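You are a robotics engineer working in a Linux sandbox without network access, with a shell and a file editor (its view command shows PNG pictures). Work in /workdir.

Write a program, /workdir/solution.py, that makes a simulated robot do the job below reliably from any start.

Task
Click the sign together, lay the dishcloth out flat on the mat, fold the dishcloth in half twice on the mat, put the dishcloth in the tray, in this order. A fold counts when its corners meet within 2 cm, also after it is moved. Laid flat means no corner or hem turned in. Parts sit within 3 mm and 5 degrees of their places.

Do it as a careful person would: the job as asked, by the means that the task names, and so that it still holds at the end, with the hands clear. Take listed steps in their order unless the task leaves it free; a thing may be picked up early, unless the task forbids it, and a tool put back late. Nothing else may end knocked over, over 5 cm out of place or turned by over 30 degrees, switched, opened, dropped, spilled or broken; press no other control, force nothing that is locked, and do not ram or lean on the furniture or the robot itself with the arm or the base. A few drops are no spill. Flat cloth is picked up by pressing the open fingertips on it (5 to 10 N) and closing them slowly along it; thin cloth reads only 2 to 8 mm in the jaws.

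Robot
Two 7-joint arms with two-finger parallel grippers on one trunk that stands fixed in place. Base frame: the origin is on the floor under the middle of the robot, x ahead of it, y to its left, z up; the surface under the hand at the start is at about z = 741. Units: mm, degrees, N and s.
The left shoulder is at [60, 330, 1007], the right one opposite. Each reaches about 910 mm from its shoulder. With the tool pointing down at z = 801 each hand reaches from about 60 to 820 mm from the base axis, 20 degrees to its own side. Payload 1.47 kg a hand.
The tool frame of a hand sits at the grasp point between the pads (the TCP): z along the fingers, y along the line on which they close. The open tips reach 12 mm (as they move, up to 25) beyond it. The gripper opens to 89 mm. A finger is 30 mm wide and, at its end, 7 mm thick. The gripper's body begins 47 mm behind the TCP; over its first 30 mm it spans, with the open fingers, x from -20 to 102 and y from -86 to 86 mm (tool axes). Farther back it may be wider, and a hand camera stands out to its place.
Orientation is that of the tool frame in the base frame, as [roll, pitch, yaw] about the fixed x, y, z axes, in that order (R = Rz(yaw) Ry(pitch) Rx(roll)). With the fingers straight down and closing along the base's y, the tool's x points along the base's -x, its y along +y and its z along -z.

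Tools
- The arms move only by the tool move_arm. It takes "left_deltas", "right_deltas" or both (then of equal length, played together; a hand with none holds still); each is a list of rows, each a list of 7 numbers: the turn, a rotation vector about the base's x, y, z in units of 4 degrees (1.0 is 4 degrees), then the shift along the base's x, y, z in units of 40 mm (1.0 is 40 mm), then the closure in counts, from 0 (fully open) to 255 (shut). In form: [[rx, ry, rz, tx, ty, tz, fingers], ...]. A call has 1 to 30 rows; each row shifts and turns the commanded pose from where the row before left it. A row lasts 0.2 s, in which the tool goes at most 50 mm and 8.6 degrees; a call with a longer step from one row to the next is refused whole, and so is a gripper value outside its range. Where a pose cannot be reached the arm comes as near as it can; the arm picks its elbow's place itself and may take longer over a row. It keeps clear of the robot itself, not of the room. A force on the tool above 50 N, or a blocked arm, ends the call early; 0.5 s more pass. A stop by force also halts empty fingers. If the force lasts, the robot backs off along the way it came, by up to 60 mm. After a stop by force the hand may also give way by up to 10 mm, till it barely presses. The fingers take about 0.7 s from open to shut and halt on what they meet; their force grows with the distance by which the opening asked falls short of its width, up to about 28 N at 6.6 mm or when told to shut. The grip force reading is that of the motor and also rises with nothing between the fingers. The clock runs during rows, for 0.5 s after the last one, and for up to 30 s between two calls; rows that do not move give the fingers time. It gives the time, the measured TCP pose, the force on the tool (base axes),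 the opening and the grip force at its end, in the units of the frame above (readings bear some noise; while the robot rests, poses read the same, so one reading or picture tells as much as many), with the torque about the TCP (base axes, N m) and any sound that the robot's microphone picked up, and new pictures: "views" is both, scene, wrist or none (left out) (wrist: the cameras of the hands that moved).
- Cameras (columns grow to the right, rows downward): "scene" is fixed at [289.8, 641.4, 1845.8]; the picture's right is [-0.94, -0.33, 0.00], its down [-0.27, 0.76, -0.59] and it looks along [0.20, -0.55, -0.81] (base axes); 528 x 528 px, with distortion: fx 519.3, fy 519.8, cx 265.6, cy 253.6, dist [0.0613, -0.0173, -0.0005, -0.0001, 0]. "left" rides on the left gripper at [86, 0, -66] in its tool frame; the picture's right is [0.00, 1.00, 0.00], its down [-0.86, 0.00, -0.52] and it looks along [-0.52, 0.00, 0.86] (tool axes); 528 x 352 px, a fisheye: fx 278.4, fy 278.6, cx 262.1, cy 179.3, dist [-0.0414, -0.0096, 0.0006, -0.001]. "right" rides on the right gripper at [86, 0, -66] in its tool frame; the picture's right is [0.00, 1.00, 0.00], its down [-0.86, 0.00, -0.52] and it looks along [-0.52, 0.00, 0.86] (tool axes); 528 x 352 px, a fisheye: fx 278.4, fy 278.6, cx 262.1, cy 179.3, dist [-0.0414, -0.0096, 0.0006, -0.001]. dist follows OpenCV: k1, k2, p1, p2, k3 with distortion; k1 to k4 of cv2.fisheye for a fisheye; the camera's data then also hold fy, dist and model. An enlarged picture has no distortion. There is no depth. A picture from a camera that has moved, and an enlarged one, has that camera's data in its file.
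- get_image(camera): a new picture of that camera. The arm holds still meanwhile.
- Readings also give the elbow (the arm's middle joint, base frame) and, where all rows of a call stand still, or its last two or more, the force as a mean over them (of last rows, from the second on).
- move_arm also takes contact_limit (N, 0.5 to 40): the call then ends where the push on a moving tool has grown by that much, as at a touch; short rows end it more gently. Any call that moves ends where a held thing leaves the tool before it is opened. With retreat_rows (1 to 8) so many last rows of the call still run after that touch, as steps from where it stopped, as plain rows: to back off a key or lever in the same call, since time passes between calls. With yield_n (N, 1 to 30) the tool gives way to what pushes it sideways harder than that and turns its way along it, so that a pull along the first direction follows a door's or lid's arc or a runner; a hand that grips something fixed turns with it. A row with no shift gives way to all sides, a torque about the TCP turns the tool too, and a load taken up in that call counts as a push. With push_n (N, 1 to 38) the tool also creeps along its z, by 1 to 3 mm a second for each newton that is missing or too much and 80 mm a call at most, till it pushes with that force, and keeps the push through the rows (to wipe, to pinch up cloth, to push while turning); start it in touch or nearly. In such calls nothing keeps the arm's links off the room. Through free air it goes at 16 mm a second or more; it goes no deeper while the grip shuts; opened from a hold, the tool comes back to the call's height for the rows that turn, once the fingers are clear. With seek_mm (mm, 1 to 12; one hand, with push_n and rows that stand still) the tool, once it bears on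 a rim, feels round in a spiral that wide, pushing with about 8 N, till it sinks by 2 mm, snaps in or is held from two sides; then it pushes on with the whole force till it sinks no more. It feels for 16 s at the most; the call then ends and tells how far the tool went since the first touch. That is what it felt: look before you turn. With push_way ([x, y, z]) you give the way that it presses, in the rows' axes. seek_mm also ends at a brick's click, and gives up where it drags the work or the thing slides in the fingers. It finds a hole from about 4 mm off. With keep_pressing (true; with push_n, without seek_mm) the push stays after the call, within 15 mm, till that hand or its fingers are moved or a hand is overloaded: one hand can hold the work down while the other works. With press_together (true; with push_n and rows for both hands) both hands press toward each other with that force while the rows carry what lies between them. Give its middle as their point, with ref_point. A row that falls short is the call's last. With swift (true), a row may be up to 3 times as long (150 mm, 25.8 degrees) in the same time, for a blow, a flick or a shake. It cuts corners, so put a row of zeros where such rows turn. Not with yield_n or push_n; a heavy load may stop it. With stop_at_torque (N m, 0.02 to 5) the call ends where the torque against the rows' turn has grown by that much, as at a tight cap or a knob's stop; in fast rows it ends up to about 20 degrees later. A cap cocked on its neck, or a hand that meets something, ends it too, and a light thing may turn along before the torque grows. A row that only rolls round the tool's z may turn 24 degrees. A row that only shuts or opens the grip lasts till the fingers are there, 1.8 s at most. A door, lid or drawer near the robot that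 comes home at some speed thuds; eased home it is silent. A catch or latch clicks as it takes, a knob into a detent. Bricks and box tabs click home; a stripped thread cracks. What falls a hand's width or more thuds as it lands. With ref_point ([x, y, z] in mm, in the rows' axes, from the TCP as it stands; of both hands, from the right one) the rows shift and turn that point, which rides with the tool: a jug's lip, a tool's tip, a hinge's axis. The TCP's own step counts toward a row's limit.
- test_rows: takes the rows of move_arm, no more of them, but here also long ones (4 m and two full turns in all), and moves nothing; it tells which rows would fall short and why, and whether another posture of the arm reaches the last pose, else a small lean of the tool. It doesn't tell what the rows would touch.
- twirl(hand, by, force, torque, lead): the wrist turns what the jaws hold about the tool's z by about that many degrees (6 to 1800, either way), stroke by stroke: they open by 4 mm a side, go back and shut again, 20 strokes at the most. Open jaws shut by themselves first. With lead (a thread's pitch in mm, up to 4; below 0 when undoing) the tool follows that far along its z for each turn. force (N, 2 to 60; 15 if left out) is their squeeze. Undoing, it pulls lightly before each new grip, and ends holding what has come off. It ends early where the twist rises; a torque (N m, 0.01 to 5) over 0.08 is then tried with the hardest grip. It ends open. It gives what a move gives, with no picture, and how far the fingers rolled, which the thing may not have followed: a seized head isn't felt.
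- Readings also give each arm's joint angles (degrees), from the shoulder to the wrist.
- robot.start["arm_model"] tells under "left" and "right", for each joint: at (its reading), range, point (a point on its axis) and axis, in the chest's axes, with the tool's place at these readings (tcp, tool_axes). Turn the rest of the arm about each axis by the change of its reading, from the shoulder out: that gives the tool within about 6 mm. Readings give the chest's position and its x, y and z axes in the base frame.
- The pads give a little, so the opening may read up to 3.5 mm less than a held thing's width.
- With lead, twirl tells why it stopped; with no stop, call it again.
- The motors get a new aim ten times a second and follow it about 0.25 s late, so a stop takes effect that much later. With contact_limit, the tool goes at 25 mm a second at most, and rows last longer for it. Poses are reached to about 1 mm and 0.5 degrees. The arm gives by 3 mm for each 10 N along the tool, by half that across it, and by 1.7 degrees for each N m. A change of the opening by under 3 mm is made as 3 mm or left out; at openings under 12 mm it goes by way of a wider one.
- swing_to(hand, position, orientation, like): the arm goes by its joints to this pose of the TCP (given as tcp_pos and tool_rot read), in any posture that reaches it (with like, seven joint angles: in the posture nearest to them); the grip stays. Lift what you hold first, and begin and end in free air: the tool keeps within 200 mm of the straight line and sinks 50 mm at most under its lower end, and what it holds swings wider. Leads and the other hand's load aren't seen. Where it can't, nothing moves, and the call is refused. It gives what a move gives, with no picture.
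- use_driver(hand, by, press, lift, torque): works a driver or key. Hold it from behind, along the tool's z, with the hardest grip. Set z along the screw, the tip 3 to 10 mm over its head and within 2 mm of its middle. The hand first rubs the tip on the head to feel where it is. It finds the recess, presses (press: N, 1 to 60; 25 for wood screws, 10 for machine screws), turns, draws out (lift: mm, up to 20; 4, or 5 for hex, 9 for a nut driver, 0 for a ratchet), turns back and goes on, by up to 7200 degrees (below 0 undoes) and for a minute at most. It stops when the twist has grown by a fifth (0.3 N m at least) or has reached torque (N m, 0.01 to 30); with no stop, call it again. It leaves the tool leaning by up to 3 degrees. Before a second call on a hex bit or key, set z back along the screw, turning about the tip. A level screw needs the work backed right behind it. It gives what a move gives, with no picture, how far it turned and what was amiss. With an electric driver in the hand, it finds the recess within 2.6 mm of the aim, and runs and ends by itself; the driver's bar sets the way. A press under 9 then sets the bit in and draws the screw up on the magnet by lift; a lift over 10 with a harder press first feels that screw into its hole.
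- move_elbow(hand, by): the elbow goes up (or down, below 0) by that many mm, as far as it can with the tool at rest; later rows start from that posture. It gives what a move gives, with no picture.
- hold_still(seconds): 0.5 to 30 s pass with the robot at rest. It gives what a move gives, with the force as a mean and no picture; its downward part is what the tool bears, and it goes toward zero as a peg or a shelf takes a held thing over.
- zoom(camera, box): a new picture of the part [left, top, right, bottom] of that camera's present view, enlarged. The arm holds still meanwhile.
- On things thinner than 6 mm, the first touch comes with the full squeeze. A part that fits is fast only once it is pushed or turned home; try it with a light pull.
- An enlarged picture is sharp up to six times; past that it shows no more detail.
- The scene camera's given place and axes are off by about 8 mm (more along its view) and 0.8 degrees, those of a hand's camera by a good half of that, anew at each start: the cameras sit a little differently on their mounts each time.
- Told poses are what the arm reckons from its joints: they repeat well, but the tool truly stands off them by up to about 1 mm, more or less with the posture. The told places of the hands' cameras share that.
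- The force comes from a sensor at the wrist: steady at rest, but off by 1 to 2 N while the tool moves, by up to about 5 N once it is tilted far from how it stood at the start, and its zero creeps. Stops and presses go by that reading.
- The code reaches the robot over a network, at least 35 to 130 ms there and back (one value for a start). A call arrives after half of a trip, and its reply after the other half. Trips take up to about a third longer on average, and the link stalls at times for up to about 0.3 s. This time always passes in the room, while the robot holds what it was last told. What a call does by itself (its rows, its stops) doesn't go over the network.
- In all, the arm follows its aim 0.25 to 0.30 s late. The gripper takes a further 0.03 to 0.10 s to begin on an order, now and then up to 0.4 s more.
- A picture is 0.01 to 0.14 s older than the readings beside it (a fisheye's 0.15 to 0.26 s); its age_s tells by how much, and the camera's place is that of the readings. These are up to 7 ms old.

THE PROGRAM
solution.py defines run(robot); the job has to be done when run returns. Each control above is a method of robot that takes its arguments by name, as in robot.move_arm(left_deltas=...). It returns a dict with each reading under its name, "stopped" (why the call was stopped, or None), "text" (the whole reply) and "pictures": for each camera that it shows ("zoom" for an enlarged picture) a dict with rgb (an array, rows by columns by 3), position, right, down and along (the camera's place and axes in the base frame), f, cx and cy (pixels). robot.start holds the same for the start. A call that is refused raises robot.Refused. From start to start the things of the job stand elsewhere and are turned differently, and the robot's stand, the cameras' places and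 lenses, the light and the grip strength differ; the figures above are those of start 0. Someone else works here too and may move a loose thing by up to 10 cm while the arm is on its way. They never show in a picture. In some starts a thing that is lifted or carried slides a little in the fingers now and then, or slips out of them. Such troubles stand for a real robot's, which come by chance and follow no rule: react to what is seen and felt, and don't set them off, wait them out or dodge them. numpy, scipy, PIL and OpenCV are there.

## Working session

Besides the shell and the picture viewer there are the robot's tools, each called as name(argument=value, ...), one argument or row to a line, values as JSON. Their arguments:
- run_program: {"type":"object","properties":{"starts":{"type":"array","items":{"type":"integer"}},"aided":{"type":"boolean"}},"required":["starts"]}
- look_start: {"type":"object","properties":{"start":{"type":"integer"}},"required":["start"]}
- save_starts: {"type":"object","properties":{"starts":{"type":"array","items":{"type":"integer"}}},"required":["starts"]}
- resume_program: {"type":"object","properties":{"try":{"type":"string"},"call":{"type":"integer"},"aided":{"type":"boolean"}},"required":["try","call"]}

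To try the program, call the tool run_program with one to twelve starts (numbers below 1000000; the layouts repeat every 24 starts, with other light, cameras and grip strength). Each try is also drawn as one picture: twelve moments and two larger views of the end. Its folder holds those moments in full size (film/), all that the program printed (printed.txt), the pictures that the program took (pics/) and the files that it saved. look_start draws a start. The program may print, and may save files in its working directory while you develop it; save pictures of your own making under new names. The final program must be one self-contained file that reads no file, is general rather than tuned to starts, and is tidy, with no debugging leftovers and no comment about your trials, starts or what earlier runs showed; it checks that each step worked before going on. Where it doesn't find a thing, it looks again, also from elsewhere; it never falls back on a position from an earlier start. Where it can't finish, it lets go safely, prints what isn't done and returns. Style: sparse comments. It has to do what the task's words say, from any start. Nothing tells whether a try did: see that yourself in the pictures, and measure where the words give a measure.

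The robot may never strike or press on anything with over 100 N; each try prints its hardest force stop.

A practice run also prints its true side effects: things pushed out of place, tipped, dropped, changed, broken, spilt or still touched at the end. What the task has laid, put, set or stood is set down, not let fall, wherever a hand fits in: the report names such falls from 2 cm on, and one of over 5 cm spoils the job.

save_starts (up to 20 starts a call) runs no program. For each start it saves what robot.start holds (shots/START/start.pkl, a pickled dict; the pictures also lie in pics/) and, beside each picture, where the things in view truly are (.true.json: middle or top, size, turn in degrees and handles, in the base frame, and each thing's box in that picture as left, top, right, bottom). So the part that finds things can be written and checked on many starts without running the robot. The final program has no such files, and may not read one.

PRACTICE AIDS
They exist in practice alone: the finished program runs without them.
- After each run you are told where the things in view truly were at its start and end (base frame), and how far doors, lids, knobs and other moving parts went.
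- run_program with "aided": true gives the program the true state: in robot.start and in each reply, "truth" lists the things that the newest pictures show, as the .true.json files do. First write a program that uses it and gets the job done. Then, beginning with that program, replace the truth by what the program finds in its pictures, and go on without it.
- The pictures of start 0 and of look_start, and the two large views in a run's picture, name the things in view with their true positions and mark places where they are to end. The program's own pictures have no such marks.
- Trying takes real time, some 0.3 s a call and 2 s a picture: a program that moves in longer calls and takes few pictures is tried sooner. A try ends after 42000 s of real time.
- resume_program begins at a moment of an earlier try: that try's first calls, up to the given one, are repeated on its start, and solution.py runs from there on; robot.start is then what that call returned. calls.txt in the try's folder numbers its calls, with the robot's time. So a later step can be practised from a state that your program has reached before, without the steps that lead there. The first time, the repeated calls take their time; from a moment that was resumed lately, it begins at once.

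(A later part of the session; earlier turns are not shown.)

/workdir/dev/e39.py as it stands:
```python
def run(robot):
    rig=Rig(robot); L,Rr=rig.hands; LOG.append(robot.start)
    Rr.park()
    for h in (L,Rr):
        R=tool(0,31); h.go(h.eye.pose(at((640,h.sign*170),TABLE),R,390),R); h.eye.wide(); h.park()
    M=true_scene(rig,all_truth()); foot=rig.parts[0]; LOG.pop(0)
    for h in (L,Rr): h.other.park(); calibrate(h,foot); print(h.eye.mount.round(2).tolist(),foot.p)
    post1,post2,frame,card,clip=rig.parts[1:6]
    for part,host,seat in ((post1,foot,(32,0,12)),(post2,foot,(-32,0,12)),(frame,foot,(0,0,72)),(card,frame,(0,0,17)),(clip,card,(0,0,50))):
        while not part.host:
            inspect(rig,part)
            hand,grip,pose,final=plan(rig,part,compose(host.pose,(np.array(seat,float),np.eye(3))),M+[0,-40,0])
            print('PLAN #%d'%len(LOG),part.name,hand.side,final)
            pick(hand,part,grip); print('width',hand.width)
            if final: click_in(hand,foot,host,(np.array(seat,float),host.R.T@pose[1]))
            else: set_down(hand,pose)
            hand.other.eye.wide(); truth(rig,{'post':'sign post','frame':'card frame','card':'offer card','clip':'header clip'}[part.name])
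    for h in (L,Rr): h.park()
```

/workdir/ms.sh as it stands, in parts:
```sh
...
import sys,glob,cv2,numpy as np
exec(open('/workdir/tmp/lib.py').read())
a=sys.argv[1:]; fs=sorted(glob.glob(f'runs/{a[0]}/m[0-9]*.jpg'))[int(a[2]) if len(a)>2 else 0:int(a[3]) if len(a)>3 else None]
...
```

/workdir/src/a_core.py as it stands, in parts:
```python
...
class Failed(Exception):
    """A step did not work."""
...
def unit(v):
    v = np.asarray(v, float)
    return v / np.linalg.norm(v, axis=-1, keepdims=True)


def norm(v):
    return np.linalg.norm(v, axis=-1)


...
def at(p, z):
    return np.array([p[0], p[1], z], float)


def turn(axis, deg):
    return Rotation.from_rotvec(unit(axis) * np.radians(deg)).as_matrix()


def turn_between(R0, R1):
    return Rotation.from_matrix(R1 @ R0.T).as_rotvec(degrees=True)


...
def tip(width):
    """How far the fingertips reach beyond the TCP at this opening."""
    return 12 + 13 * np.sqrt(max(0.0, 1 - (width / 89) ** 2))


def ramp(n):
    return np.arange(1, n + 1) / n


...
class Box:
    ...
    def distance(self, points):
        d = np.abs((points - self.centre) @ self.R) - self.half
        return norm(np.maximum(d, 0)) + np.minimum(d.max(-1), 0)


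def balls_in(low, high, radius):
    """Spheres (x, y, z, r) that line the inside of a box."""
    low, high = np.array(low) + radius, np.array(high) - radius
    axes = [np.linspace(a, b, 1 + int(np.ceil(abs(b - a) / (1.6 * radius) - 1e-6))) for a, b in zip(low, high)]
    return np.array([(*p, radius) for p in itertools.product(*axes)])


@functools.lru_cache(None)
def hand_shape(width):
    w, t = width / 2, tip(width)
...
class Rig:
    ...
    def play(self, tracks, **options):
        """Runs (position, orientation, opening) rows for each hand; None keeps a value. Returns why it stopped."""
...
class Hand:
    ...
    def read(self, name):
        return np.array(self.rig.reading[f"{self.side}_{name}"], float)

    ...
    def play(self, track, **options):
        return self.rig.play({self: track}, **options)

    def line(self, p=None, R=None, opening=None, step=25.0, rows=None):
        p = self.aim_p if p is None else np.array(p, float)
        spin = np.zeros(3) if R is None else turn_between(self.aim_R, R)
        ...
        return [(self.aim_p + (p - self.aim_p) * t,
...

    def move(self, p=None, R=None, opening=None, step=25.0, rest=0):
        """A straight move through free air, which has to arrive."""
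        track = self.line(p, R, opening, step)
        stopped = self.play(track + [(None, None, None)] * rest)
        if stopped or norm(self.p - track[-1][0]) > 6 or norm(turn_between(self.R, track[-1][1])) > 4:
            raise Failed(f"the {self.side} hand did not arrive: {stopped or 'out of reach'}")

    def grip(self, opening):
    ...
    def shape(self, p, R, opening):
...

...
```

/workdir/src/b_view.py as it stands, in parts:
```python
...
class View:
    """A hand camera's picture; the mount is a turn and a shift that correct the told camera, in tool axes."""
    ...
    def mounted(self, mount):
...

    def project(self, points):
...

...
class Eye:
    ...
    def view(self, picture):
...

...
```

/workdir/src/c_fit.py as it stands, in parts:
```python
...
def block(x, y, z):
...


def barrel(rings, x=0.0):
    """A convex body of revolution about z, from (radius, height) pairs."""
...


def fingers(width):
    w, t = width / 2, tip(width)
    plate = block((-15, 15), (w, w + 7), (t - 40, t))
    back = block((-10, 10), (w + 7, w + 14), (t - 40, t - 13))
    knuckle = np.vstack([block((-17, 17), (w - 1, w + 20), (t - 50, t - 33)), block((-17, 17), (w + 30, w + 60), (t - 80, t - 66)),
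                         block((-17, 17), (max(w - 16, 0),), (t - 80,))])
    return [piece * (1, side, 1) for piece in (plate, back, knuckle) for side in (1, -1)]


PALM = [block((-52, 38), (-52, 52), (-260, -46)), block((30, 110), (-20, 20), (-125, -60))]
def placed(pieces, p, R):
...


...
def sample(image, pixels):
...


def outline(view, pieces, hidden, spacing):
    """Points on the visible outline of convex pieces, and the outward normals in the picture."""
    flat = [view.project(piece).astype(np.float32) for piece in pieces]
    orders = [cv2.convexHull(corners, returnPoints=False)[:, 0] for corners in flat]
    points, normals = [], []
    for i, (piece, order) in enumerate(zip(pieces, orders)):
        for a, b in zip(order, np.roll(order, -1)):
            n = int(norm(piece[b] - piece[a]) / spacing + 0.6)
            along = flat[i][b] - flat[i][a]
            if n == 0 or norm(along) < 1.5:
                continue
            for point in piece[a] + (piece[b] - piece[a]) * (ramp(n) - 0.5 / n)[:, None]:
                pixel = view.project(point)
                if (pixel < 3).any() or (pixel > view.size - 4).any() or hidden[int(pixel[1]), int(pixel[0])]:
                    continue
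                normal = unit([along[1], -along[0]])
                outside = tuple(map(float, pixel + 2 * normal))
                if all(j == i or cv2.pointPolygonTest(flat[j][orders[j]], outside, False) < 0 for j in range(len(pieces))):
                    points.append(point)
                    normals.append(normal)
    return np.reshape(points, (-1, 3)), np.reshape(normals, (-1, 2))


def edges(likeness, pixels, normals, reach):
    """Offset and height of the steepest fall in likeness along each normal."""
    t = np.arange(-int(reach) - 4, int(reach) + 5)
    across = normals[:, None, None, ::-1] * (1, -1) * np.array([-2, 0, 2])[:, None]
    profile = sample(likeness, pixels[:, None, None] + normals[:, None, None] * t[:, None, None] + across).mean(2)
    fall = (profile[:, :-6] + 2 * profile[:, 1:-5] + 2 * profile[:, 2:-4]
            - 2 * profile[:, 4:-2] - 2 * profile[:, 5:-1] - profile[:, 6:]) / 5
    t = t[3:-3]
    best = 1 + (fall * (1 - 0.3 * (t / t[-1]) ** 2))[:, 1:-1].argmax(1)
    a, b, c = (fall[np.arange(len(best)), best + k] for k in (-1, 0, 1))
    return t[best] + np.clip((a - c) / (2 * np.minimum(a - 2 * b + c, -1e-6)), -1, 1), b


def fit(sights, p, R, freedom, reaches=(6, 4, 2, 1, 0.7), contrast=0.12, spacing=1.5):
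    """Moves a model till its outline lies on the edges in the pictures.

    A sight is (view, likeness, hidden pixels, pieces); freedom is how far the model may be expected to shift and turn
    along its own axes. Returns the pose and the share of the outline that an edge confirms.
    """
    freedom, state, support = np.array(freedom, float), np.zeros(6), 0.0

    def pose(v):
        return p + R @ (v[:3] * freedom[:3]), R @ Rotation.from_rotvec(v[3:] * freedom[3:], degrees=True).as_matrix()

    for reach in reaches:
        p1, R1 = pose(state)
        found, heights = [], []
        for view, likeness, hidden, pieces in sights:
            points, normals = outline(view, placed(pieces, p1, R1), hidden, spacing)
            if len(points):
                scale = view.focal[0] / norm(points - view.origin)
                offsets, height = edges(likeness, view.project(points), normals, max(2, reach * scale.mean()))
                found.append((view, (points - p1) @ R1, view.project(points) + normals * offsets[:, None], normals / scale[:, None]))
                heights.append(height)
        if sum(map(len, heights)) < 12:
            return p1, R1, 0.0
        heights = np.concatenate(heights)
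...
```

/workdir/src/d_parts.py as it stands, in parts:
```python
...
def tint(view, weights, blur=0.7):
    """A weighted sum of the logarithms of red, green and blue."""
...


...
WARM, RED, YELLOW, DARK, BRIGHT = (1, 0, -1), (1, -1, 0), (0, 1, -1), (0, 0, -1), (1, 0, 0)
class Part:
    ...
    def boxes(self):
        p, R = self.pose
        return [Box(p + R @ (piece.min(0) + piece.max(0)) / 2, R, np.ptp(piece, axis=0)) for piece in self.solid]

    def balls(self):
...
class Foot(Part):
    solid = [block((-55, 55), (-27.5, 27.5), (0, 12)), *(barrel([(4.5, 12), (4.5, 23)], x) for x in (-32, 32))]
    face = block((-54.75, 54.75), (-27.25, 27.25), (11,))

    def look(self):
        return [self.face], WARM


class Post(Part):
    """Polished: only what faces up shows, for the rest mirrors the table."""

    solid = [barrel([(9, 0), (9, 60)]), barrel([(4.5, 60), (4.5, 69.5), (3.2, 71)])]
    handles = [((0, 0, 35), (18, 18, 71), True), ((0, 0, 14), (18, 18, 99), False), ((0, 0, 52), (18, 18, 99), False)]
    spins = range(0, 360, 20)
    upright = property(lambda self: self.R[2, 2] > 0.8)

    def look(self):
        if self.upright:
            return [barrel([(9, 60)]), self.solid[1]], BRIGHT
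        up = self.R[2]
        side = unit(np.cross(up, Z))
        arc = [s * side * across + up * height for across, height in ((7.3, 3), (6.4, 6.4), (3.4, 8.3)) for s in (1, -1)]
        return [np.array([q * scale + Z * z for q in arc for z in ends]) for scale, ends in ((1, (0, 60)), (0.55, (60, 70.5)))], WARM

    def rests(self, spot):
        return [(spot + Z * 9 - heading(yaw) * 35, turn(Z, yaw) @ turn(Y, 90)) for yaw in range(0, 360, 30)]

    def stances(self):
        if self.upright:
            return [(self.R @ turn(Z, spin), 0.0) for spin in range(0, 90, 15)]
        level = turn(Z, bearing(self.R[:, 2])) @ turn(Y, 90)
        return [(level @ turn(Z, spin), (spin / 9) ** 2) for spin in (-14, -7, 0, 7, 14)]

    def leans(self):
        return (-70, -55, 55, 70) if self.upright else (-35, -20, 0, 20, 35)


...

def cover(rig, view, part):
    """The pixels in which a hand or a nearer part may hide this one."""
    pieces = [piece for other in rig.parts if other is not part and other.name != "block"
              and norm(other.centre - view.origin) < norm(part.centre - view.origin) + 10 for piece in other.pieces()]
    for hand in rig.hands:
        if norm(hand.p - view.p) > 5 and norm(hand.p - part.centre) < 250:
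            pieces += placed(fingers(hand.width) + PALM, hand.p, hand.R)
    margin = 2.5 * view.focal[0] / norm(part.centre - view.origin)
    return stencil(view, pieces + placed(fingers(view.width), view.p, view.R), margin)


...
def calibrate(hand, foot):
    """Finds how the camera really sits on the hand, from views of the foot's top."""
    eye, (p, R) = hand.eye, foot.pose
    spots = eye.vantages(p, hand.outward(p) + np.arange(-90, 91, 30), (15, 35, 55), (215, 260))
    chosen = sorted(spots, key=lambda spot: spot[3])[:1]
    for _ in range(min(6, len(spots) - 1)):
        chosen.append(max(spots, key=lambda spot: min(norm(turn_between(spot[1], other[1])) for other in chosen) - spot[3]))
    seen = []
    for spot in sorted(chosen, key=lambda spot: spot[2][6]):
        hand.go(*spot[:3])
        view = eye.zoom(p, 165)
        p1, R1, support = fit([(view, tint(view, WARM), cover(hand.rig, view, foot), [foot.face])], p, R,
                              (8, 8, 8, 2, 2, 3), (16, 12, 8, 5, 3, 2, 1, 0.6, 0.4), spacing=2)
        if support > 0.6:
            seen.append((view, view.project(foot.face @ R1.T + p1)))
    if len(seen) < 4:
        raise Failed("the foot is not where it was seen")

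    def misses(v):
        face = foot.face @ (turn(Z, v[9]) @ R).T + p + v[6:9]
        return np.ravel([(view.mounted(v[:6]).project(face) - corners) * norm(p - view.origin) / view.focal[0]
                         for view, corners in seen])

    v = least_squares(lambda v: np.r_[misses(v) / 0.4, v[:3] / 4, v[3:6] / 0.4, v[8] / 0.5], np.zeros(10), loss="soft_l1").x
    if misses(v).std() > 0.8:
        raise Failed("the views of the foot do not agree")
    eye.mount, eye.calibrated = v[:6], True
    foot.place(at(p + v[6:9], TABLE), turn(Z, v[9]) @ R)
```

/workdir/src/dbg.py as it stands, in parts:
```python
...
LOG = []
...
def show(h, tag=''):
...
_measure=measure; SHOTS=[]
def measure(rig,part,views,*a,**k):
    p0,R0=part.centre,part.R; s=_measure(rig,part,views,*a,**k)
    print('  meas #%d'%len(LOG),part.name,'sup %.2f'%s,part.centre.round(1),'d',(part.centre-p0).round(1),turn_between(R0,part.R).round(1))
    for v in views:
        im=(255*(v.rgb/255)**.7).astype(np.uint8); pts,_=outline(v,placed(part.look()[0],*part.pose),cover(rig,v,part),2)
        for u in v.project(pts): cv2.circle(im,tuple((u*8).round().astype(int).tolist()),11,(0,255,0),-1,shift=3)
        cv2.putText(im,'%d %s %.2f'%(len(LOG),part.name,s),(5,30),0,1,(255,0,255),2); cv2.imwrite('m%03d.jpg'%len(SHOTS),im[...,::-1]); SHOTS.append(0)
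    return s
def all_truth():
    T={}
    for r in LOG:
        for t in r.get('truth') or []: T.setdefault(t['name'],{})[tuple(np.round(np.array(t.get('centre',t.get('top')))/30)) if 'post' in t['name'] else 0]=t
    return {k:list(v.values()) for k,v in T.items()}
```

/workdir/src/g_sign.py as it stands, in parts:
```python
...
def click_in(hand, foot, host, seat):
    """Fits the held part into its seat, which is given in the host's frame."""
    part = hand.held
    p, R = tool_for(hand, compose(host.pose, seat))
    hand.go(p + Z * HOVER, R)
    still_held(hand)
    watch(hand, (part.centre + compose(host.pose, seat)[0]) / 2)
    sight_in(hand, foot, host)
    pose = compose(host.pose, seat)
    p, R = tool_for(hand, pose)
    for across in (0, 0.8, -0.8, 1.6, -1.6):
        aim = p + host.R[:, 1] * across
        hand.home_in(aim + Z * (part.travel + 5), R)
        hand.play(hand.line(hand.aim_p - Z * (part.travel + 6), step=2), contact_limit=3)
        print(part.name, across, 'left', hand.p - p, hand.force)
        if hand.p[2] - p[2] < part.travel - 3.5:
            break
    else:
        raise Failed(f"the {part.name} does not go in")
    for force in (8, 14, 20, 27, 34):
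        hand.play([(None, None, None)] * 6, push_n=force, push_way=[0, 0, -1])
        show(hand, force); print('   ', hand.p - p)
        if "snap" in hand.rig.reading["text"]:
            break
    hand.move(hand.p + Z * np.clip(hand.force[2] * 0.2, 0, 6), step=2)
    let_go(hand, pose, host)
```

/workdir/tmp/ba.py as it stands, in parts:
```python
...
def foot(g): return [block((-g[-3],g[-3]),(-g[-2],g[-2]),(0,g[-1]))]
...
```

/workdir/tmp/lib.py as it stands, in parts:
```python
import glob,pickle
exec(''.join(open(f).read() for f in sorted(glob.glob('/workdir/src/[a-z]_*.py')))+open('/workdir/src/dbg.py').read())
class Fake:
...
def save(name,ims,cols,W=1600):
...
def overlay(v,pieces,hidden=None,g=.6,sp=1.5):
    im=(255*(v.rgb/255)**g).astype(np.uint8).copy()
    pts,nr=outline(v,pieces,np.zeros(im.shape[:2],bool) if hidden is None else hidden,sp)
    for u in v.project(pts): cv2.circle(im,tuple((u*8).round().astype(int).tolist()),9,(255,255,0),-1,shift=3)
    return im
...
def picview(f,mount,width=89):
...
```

View /workdir/tmp/a.png

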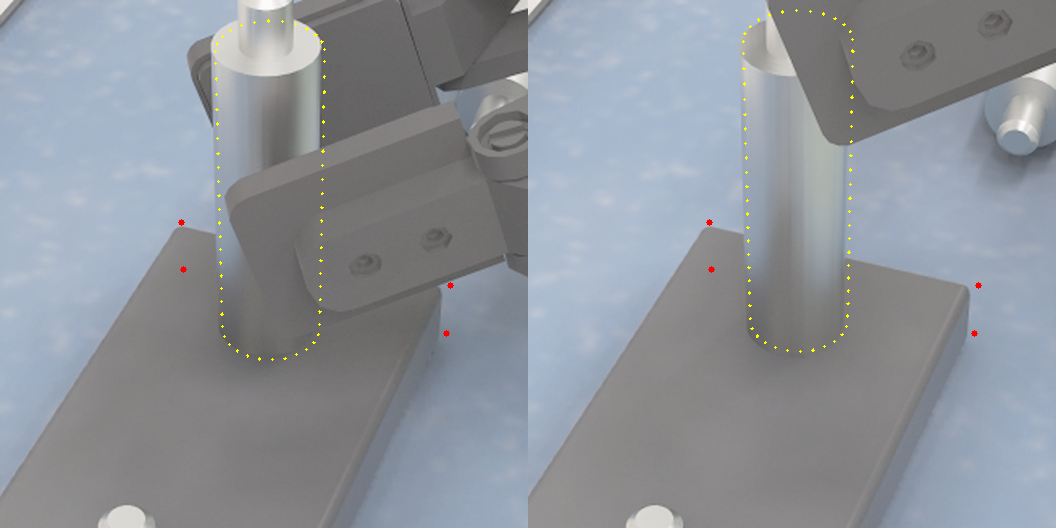

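```bash
cd /workdir; rm -f tmp/a.png; python3 - <<'E'
exec(open('/workdir/tmp/lib.py').read())
m=[2.37, 0.79, 4.52, -0.01, 0.05, -0.13]; ims=[]; A=sorted(glob.glob('runs/050_start79/pics/*zoom*.png'))
for f,C in ((A[-3],(614.5,17.9)),(sorted(glob.glob('runs/051_start79/pics/*zoom*.png'))[-2],(615,18)),(A[-1],(615,82))):
    v=picview(f,m); d=unit(at(C,0)-at(v.origin,0)); s=np.cross(Z,d); z0={0:790,1:740,2:740}[len(ims)]
    zz,ss=np.meshgrid(np.arange(z0+90,z0,-.15),np.arange(-15,15,.15),indexing='ij')
    for r in (9,) if len(ims)<2 else (4.5,):
        P=at(C,0)+ss[...,None]*s+zz[...,None]*Z-d*np.sqrt(np.maximum(r*r-ss**2,0))[...,None]
        im=255*(sample(v.rgb,v.project(P))/255)**.6; im=np.ascontiguousarray(im.astype(np.uint8))
        for z in range(z0,z0+90,2):
            y=int((z0+90-z)/.15); cv2.line(im,(0,y),(25 if z%10 else 90,y),(255,0,0))
            if z%10==0: cv2.putText(im,str(z),(0,y-2),0,.45,(255,255,0))
    ims.append(im)
save('a.png',[cv2.resize(i,None,fx=1.5,fy=1.5) for i in ims],3)
E
```

```text
(no output)
```

View /workdir/tmp/a.png

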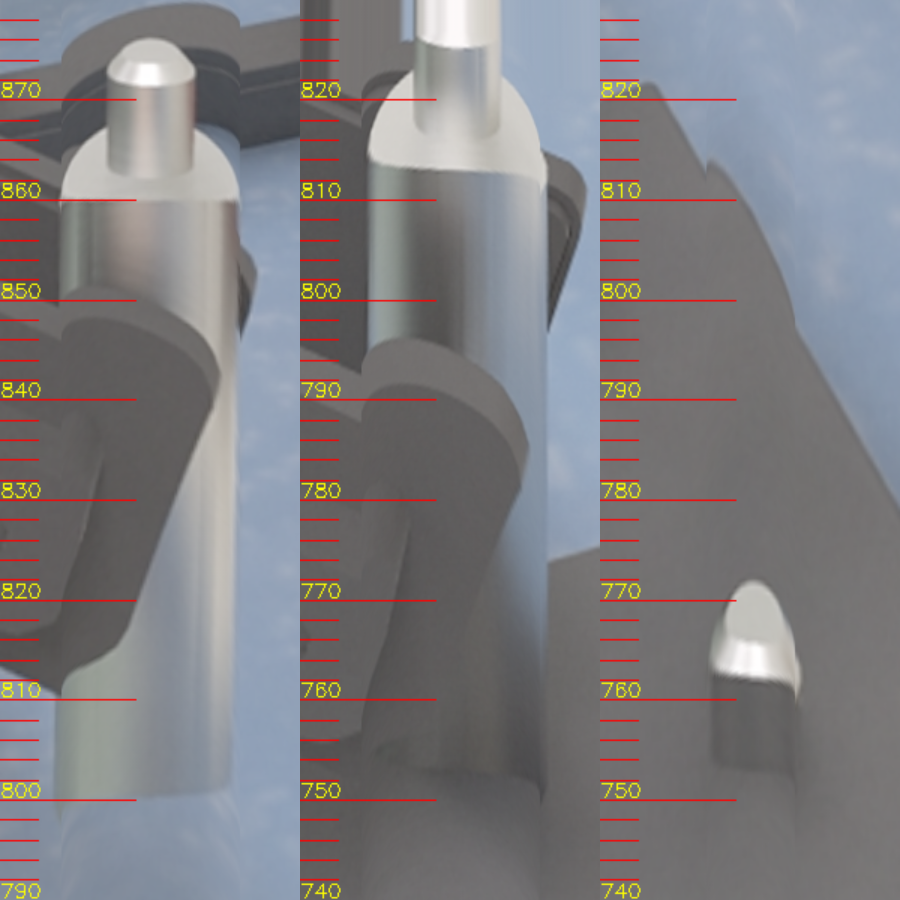

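```bash
cd /workdir; python3 - <<'E'
s=open('src/a_core.py').read()
s=s.replace('''        return norm(np.maximum(d, 0)) + np.minimum(d.max(-1), 0)
''','''        return norm(np.maximum(d, 0)) + np.minimum(d.max(-1), 0)

    def hides(self, origin, points, margin):
        start, ways = (origin - self.centre) @ self.R, (points - origin) @ self.R + 1e-9
        a, b = (-self.half - margin - start) / ways, (self.half + margin - start) / ways
        enter, leave = np.minimum(a, b).max(-1), np.maximum(a, b).min(-1)
        return (enter < leave) & (enter < 1) & (enter > 0)


def boxed(pieces, p, R):
    return [Box(p + R @ (piece.min(0) + piece.max(0)) / 2, R, np.ptp(piece, axis=0)) for piece in pieces]
''')
s=s.replace('''        track = self.line(p, R, opening, step)
        stopped = self.play(track + [(None, None, None)] * rest)
        if stopped or norm(self.p - track[-1][0]) > 6 or norm(turn_between(self.R, track[-1][1])) > 4:
            raise Failed(f"the {self.side} hand did not arrive: {stopped or 'out of reach'}")
''','''        p, R = self.aim_p if p is None else p, self.aim_R if R is None else R
        for _ in range(2):
            stopped = self.play(self.line(p, R, opening, step) + [(None, None, None)] * rest)
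            if stopped:
                break
            if norm(self.p - p) < 3 and norm(turn_between(self.R, R)) < 2:
                return
            self.aim_p, self.aim_R = self.p, self.R
        raise Failed(f"the {self.side} hand did not arrive: {stopped or 'out of reach'}")
''')
open('src/a_core.py','w').write(s)
s=open('src/c_fit.py').read()
a=s.index('def fingers(width)'); b=s.index('PALM =')
s=s[:a]+'''def fingers(width):
    w, t = width / 2, tip(width)
    pieces = (block((-15, 15), (w, w + 7), (t - 40, t)), block((-10, 10), (w + 7, w + 14), (t - 40, t - 13)),
              block((-18, 18), (w - 1, w + 21), (t - 52, t - 33)), block((-19, 19), (max(w - 8, 2), w + 34), (t - 66, t - 50)),
              block((-20, 20), (max(w - 22, 0), w + 52), (t - 90, t - 62)))
    return [piece * (1, side, 1) for piece in pieces for side in (1, -1)]


'''+s[b:]
a=s.index('def outline('); b=s.index('def edges(')
s=s[:a]+'''def outline(view, pieces, screens, spacing):
    """Points on the outline of convex pieces that no screening box hides, and the outward normals in the picture."""
    flat = [view.project(piece).astype(np.float32) for piece in pieces]
    orders = [cv2.convexHull(corners, returnPoints=False)[:, 0] for corners in flat]
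    points, normals = [], []
    for i, (piece, order) in enumerate(zip(pieces, orders)):
        for a, b in zip(order, np.roll(order, -1)):
            n = int(norm(piece[b] - piece[a]) / spacing + 0.6)
            along = flat[i][b] - flat[i][a]
            if n == 0 or norm(along) < 1.5:
                continue
            normal = unit([along[1], -along[0]])
            line = piece[a] + (piece[b] - piece[a]) * (ramp(n) - 0.5 / n)[:, None]
            for point, outside in zip(line, (view.project(line) + 2 * normal).tolist()):
                if all(j == i or cv2.pointPolygonTest(flat[j][orders[j]], outside, False) < 0 for j in range(len(pieces))):
                    points.append(point)
                    normals.append(normal)
    points, normals = np.reshape(points, (-1, 3)), np.reshape(normals, (-1, 2))
    pixels = view.project(points)
    shown = ((pixels > 3) & (pixels < view.size - 4)).all(1)
    for box in screens:
        shown &= ~box.hides(view.origin, points, 1.5)
    return points[shown], normals[shown]


'''+s[b:]
s=s.replace("(view, likeness, hidden pixels, pieces)","(view, likeness, screens, pieces)").replace("for view, likeness, hidden, pieces in sights","for view, likeness, screens, pieces in sights").replace("placed(pieces, p1, R1), hidden, spacing","placed(pieces, p1, R1), screens, spacing")
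open('src/c_fit.py','w').write(s)
s=open('src/d_parts.py').read()
s=s.replace('''        p, R = self.pose
        return [Box(p + R @ (piece.min(0) + piece.max(0)) / 2, R, np.ptp(piece, axis=0)) for piece in self.solid]
''','''        return boxed(self.solid, *self.pose)
''')
a=s.index('def cover('); b=s.index('def measure(')
s=s[:a]+'''def screens(rig, part):
    """What may stand between a camera and this part."""
    return ([box for other in rig.parts if other is not part for box in other.boxes()]
            + [box for hand in rig.hands for box in boxed(fingers(hand.width) + PALM, hand.p, hand.R)])


'''+s[b:]
s=s.replace("cover(rig, view, part)","screens(rig, part)").replace("cover(hand.rig, view, foot), [foot.face]","screens(hand.rig, foot), [foot.face]")
s=s.replace('''    solid = [block((-55, 55), (-27.5, 27.5), (0, 12)), *(barrel([(4.5, 12), (4.5, 23)], x) for x in (-32, 32))]
    face = block((-54.75, 54.75), (-27.25, 27.25), (11,))
''','''    solid = [block((-55, 55), (-27.5, 27.5), (0, 14)), *(barrel([(4.4, 14), (4.4, 25)], x) for x in (-32, 32))]
    face = np.vstack([block((d - 55, 55 - d), (d - 27.5, 27.5 - d), (z,)) for d, z in ((0.25, 11.3), (0.9, 13), (3, 14))])
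''')
s=s.replace("[barrel([(9, 0), (9, 60)]), barrel([(4.5, 60), (4.5, 69.5), (3.2, 71)])]","[barrel([(9, 0), (9, 60)]), barrel([(4.4, 60), (4.4, 68.5), (3, 71)])]")
open('src/d_parts.py','w').write(s)
s=open('src/dbg.py').read(); s=s.replace("cover(rig,v,part)","screens(rig,part)"); open('src/dbg.py','w').write(s)
s=open('tmp/lib.py').read(); s=s.replace("np.zeros(im.shape[:2],bool) if hidden is None else hidden","hidden or []"); open('tmp/lib.py','w').write(s)
s=open('src/g_sign.py').read()
s=s.replace('''    hand.move(hand.p + Z * np.clip(hand.force[2] * 0.2, 0, 6), step=2)
''','''    hand.play([(None, None, None)] * 10, push_n=2, push_way=[0, 0, -1]); show(hand, 'unload')
''')
open('src/g_sign.py','w').write(s)
s=open('dev/e39.py').read(); s=s.replace('32,0,12','32,0,14').replace('0,0,72','0,0,74').replace('; LOG.append(robot.start)','').replace('; LOG.pop(0)',''); open('dev/e39.py','w').write(s)
s=open('src/dbg.py').read(); s=s.replace("def all_truth():\n    T={}\n    for r in LOG:","def all_truth(rig):\n    T={}\n    for r in [rig.robot.start]+LOG:"); open('src/dbg.py','w').write(s)
E
sed -i 's/all_truth()/all_truth(rig)/' dev/e39.py
cat > tmp/t.py <<'E'
exec(open('/workdir/tmp/lib.py').read())
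o=pickle.load(open(f'runs/048_start79/out.pkl','rb')); V={k:View(*v) for k,v in o.items() if k[1]!='q'}
F=np.array([615,50,740.]); R0=turn(Z,-90)
old=block((-54.75,54.75),(-27.25,27.25),(11,))
for top in (old,Foot.face,np.vstack([block((d - 55, 55 - d), (d - 27.5, 27.5 - d), (z,)) for d, z in ((0.3, 12.5), (1.5, 14))]),block((-54.6,54.6),(-27.1,27.1),(13,))):
  for side in ('left','right'):
    fs=[]; sup=[]
    for k,v in V.items():
        if k[0]==side and k[1]=='foot':
            v.mounted(np.zeros(6)); p,R,s=fit([(v,tint(v,WARM),boxed(fingers(89),v.p,v.R),[top])],F,R0,[8,8,8,2,2,2],(12,8,5,3,2,1,.6,.4),.12,2); fs.append((v,v.project(top@R.T+p))); sup.append(s)
    def res(x,raw=False):
        P=F+x[6:9]+top@(turn(Z,x[9])@R0).T
        out=np.array([(v.mounted(x[:6]).project(P)-pg)*(norm(P-v.origin)/v.focal[0])[:,None] for v,pg in fs])
        return out if raw else np.r_[np.ravel(out)/.4,x[:3]/4,x[3:6]/.4,x[8]/5]
    x=least_squares(res,np.zeros(10)).x; print(side,x,res(x,True).std().round(3),np.mean(sup).round(2))
E
python3 tmp/t.py
```

```text
left [ 2.26 -1.01  5.2  -0.51  0.   -0.    0.31 -0.35 -0.11 -0.06] 0.134 0.91
right [-2.95  2.86  5.49  0.2  -0.26 -0.33 -0.18 -0.12  1.02 -0.02] 0.245 0.87
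left [ 2.19 -1.06  5.15 -0.54  0.03  0.02  0.32 -0.33 -0.71 -0.09] 0.129 0.91
right [-3.02  2.91  5.59  0.24 -0.24 -0.38 -0.18 -0.1   0.33  0.05] 0.212 0.86
left [ 2.12 -1.04  5.58 -0.52 -0.01  0.    0.3  -0.35 -1.77 -0.07] 0.135 0.91
right [-3.09  2.87  5.89  0.21 -0.27 -0.35 -0.19 -0.11 -0.66  0.01] 0.241 0.87
left [ 1.84 -1.01  6.24 -0.51 -0.03 -0.01  0.3  -0.35 -2.53 -0.05] 0.147 0.92
right [-3.34  2.84  6.5   0.2  -0.29 -0.34 -0.2  -0.12 -1.38 -0.01] 0.243 0.87
```

```bash
cd /workdir && ls && ls src dev tmp | head -120 && wc -l src/*.py && cat mk.sh ms.sh
```

```text
dev
lastz.sh
lastz2.sh
mk.sh
ms.sh
pics
runs
shots
solution.py
src
start0
tmp
dev:
base.py
cfgs.txt
e1.py
e10.py
e11.py
e12.py
e13.py
e14.py
e15.py
e16.py
e17.py
e18.py
e19.py
e2.py
e20.py
e21.py
e22.py
e23.py
e24.py
e25.py
e26.py
e27.py
e28.py
e29.py
e3.py
e30.py
e31.py
e32.py
e33.py
e34.py
e35.py
e36.py
e37.py
e38.py
e39.py
e4.py
e40.py
e5.py
e6.py
e7.py
e8.py
e9.py
patch1.py

src:
a_core.py
b_view.py
c_fit.py
d_parts.py
dbg.py
f_plan.py
g_sign.py

tmp:
a.png
b.png
ba.pkl
ba.py
cal.py
dims.py
lib.py
mont.py
scenes0.png
scenes1.png
scenes2.png
scenes3.png
summ.py
t.py
tplan.py
  380 src/a_core.py
   80 src/b_view.py
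  123 src/c_fit.py
  194 src/d_parts.py
   61 src/dbg.py
   71 src/f_plan.py
  136 src/g_sign.py
 1045 total
#!/bin/bash
cd /workdir; cat src/[a-z]_*.py src/dbg.py dev/$1.py > solution.py
#!/bin/bash
# ms.sh rundir cols from to
cd /workdir; python3 - "$@" <<'P'
import sys,glob,cv2,numpy as np
exec(open('/workdir/tmp/lib.py').read())
a=sys.argv[1:]; fs=sorted(glob.glob(f'runs/{a[0]}/m[0-9]*.jpg'))[int(a[2]) if len(a)>2 else 0:int(a[3]) if len(a)>3 else None]
save('a.png',[cv2.imread(f)[...,::-1] for f in fs],int(a[1]),int(a[4]) if len(a)>4 else 1800); print(len(fs))
P
```

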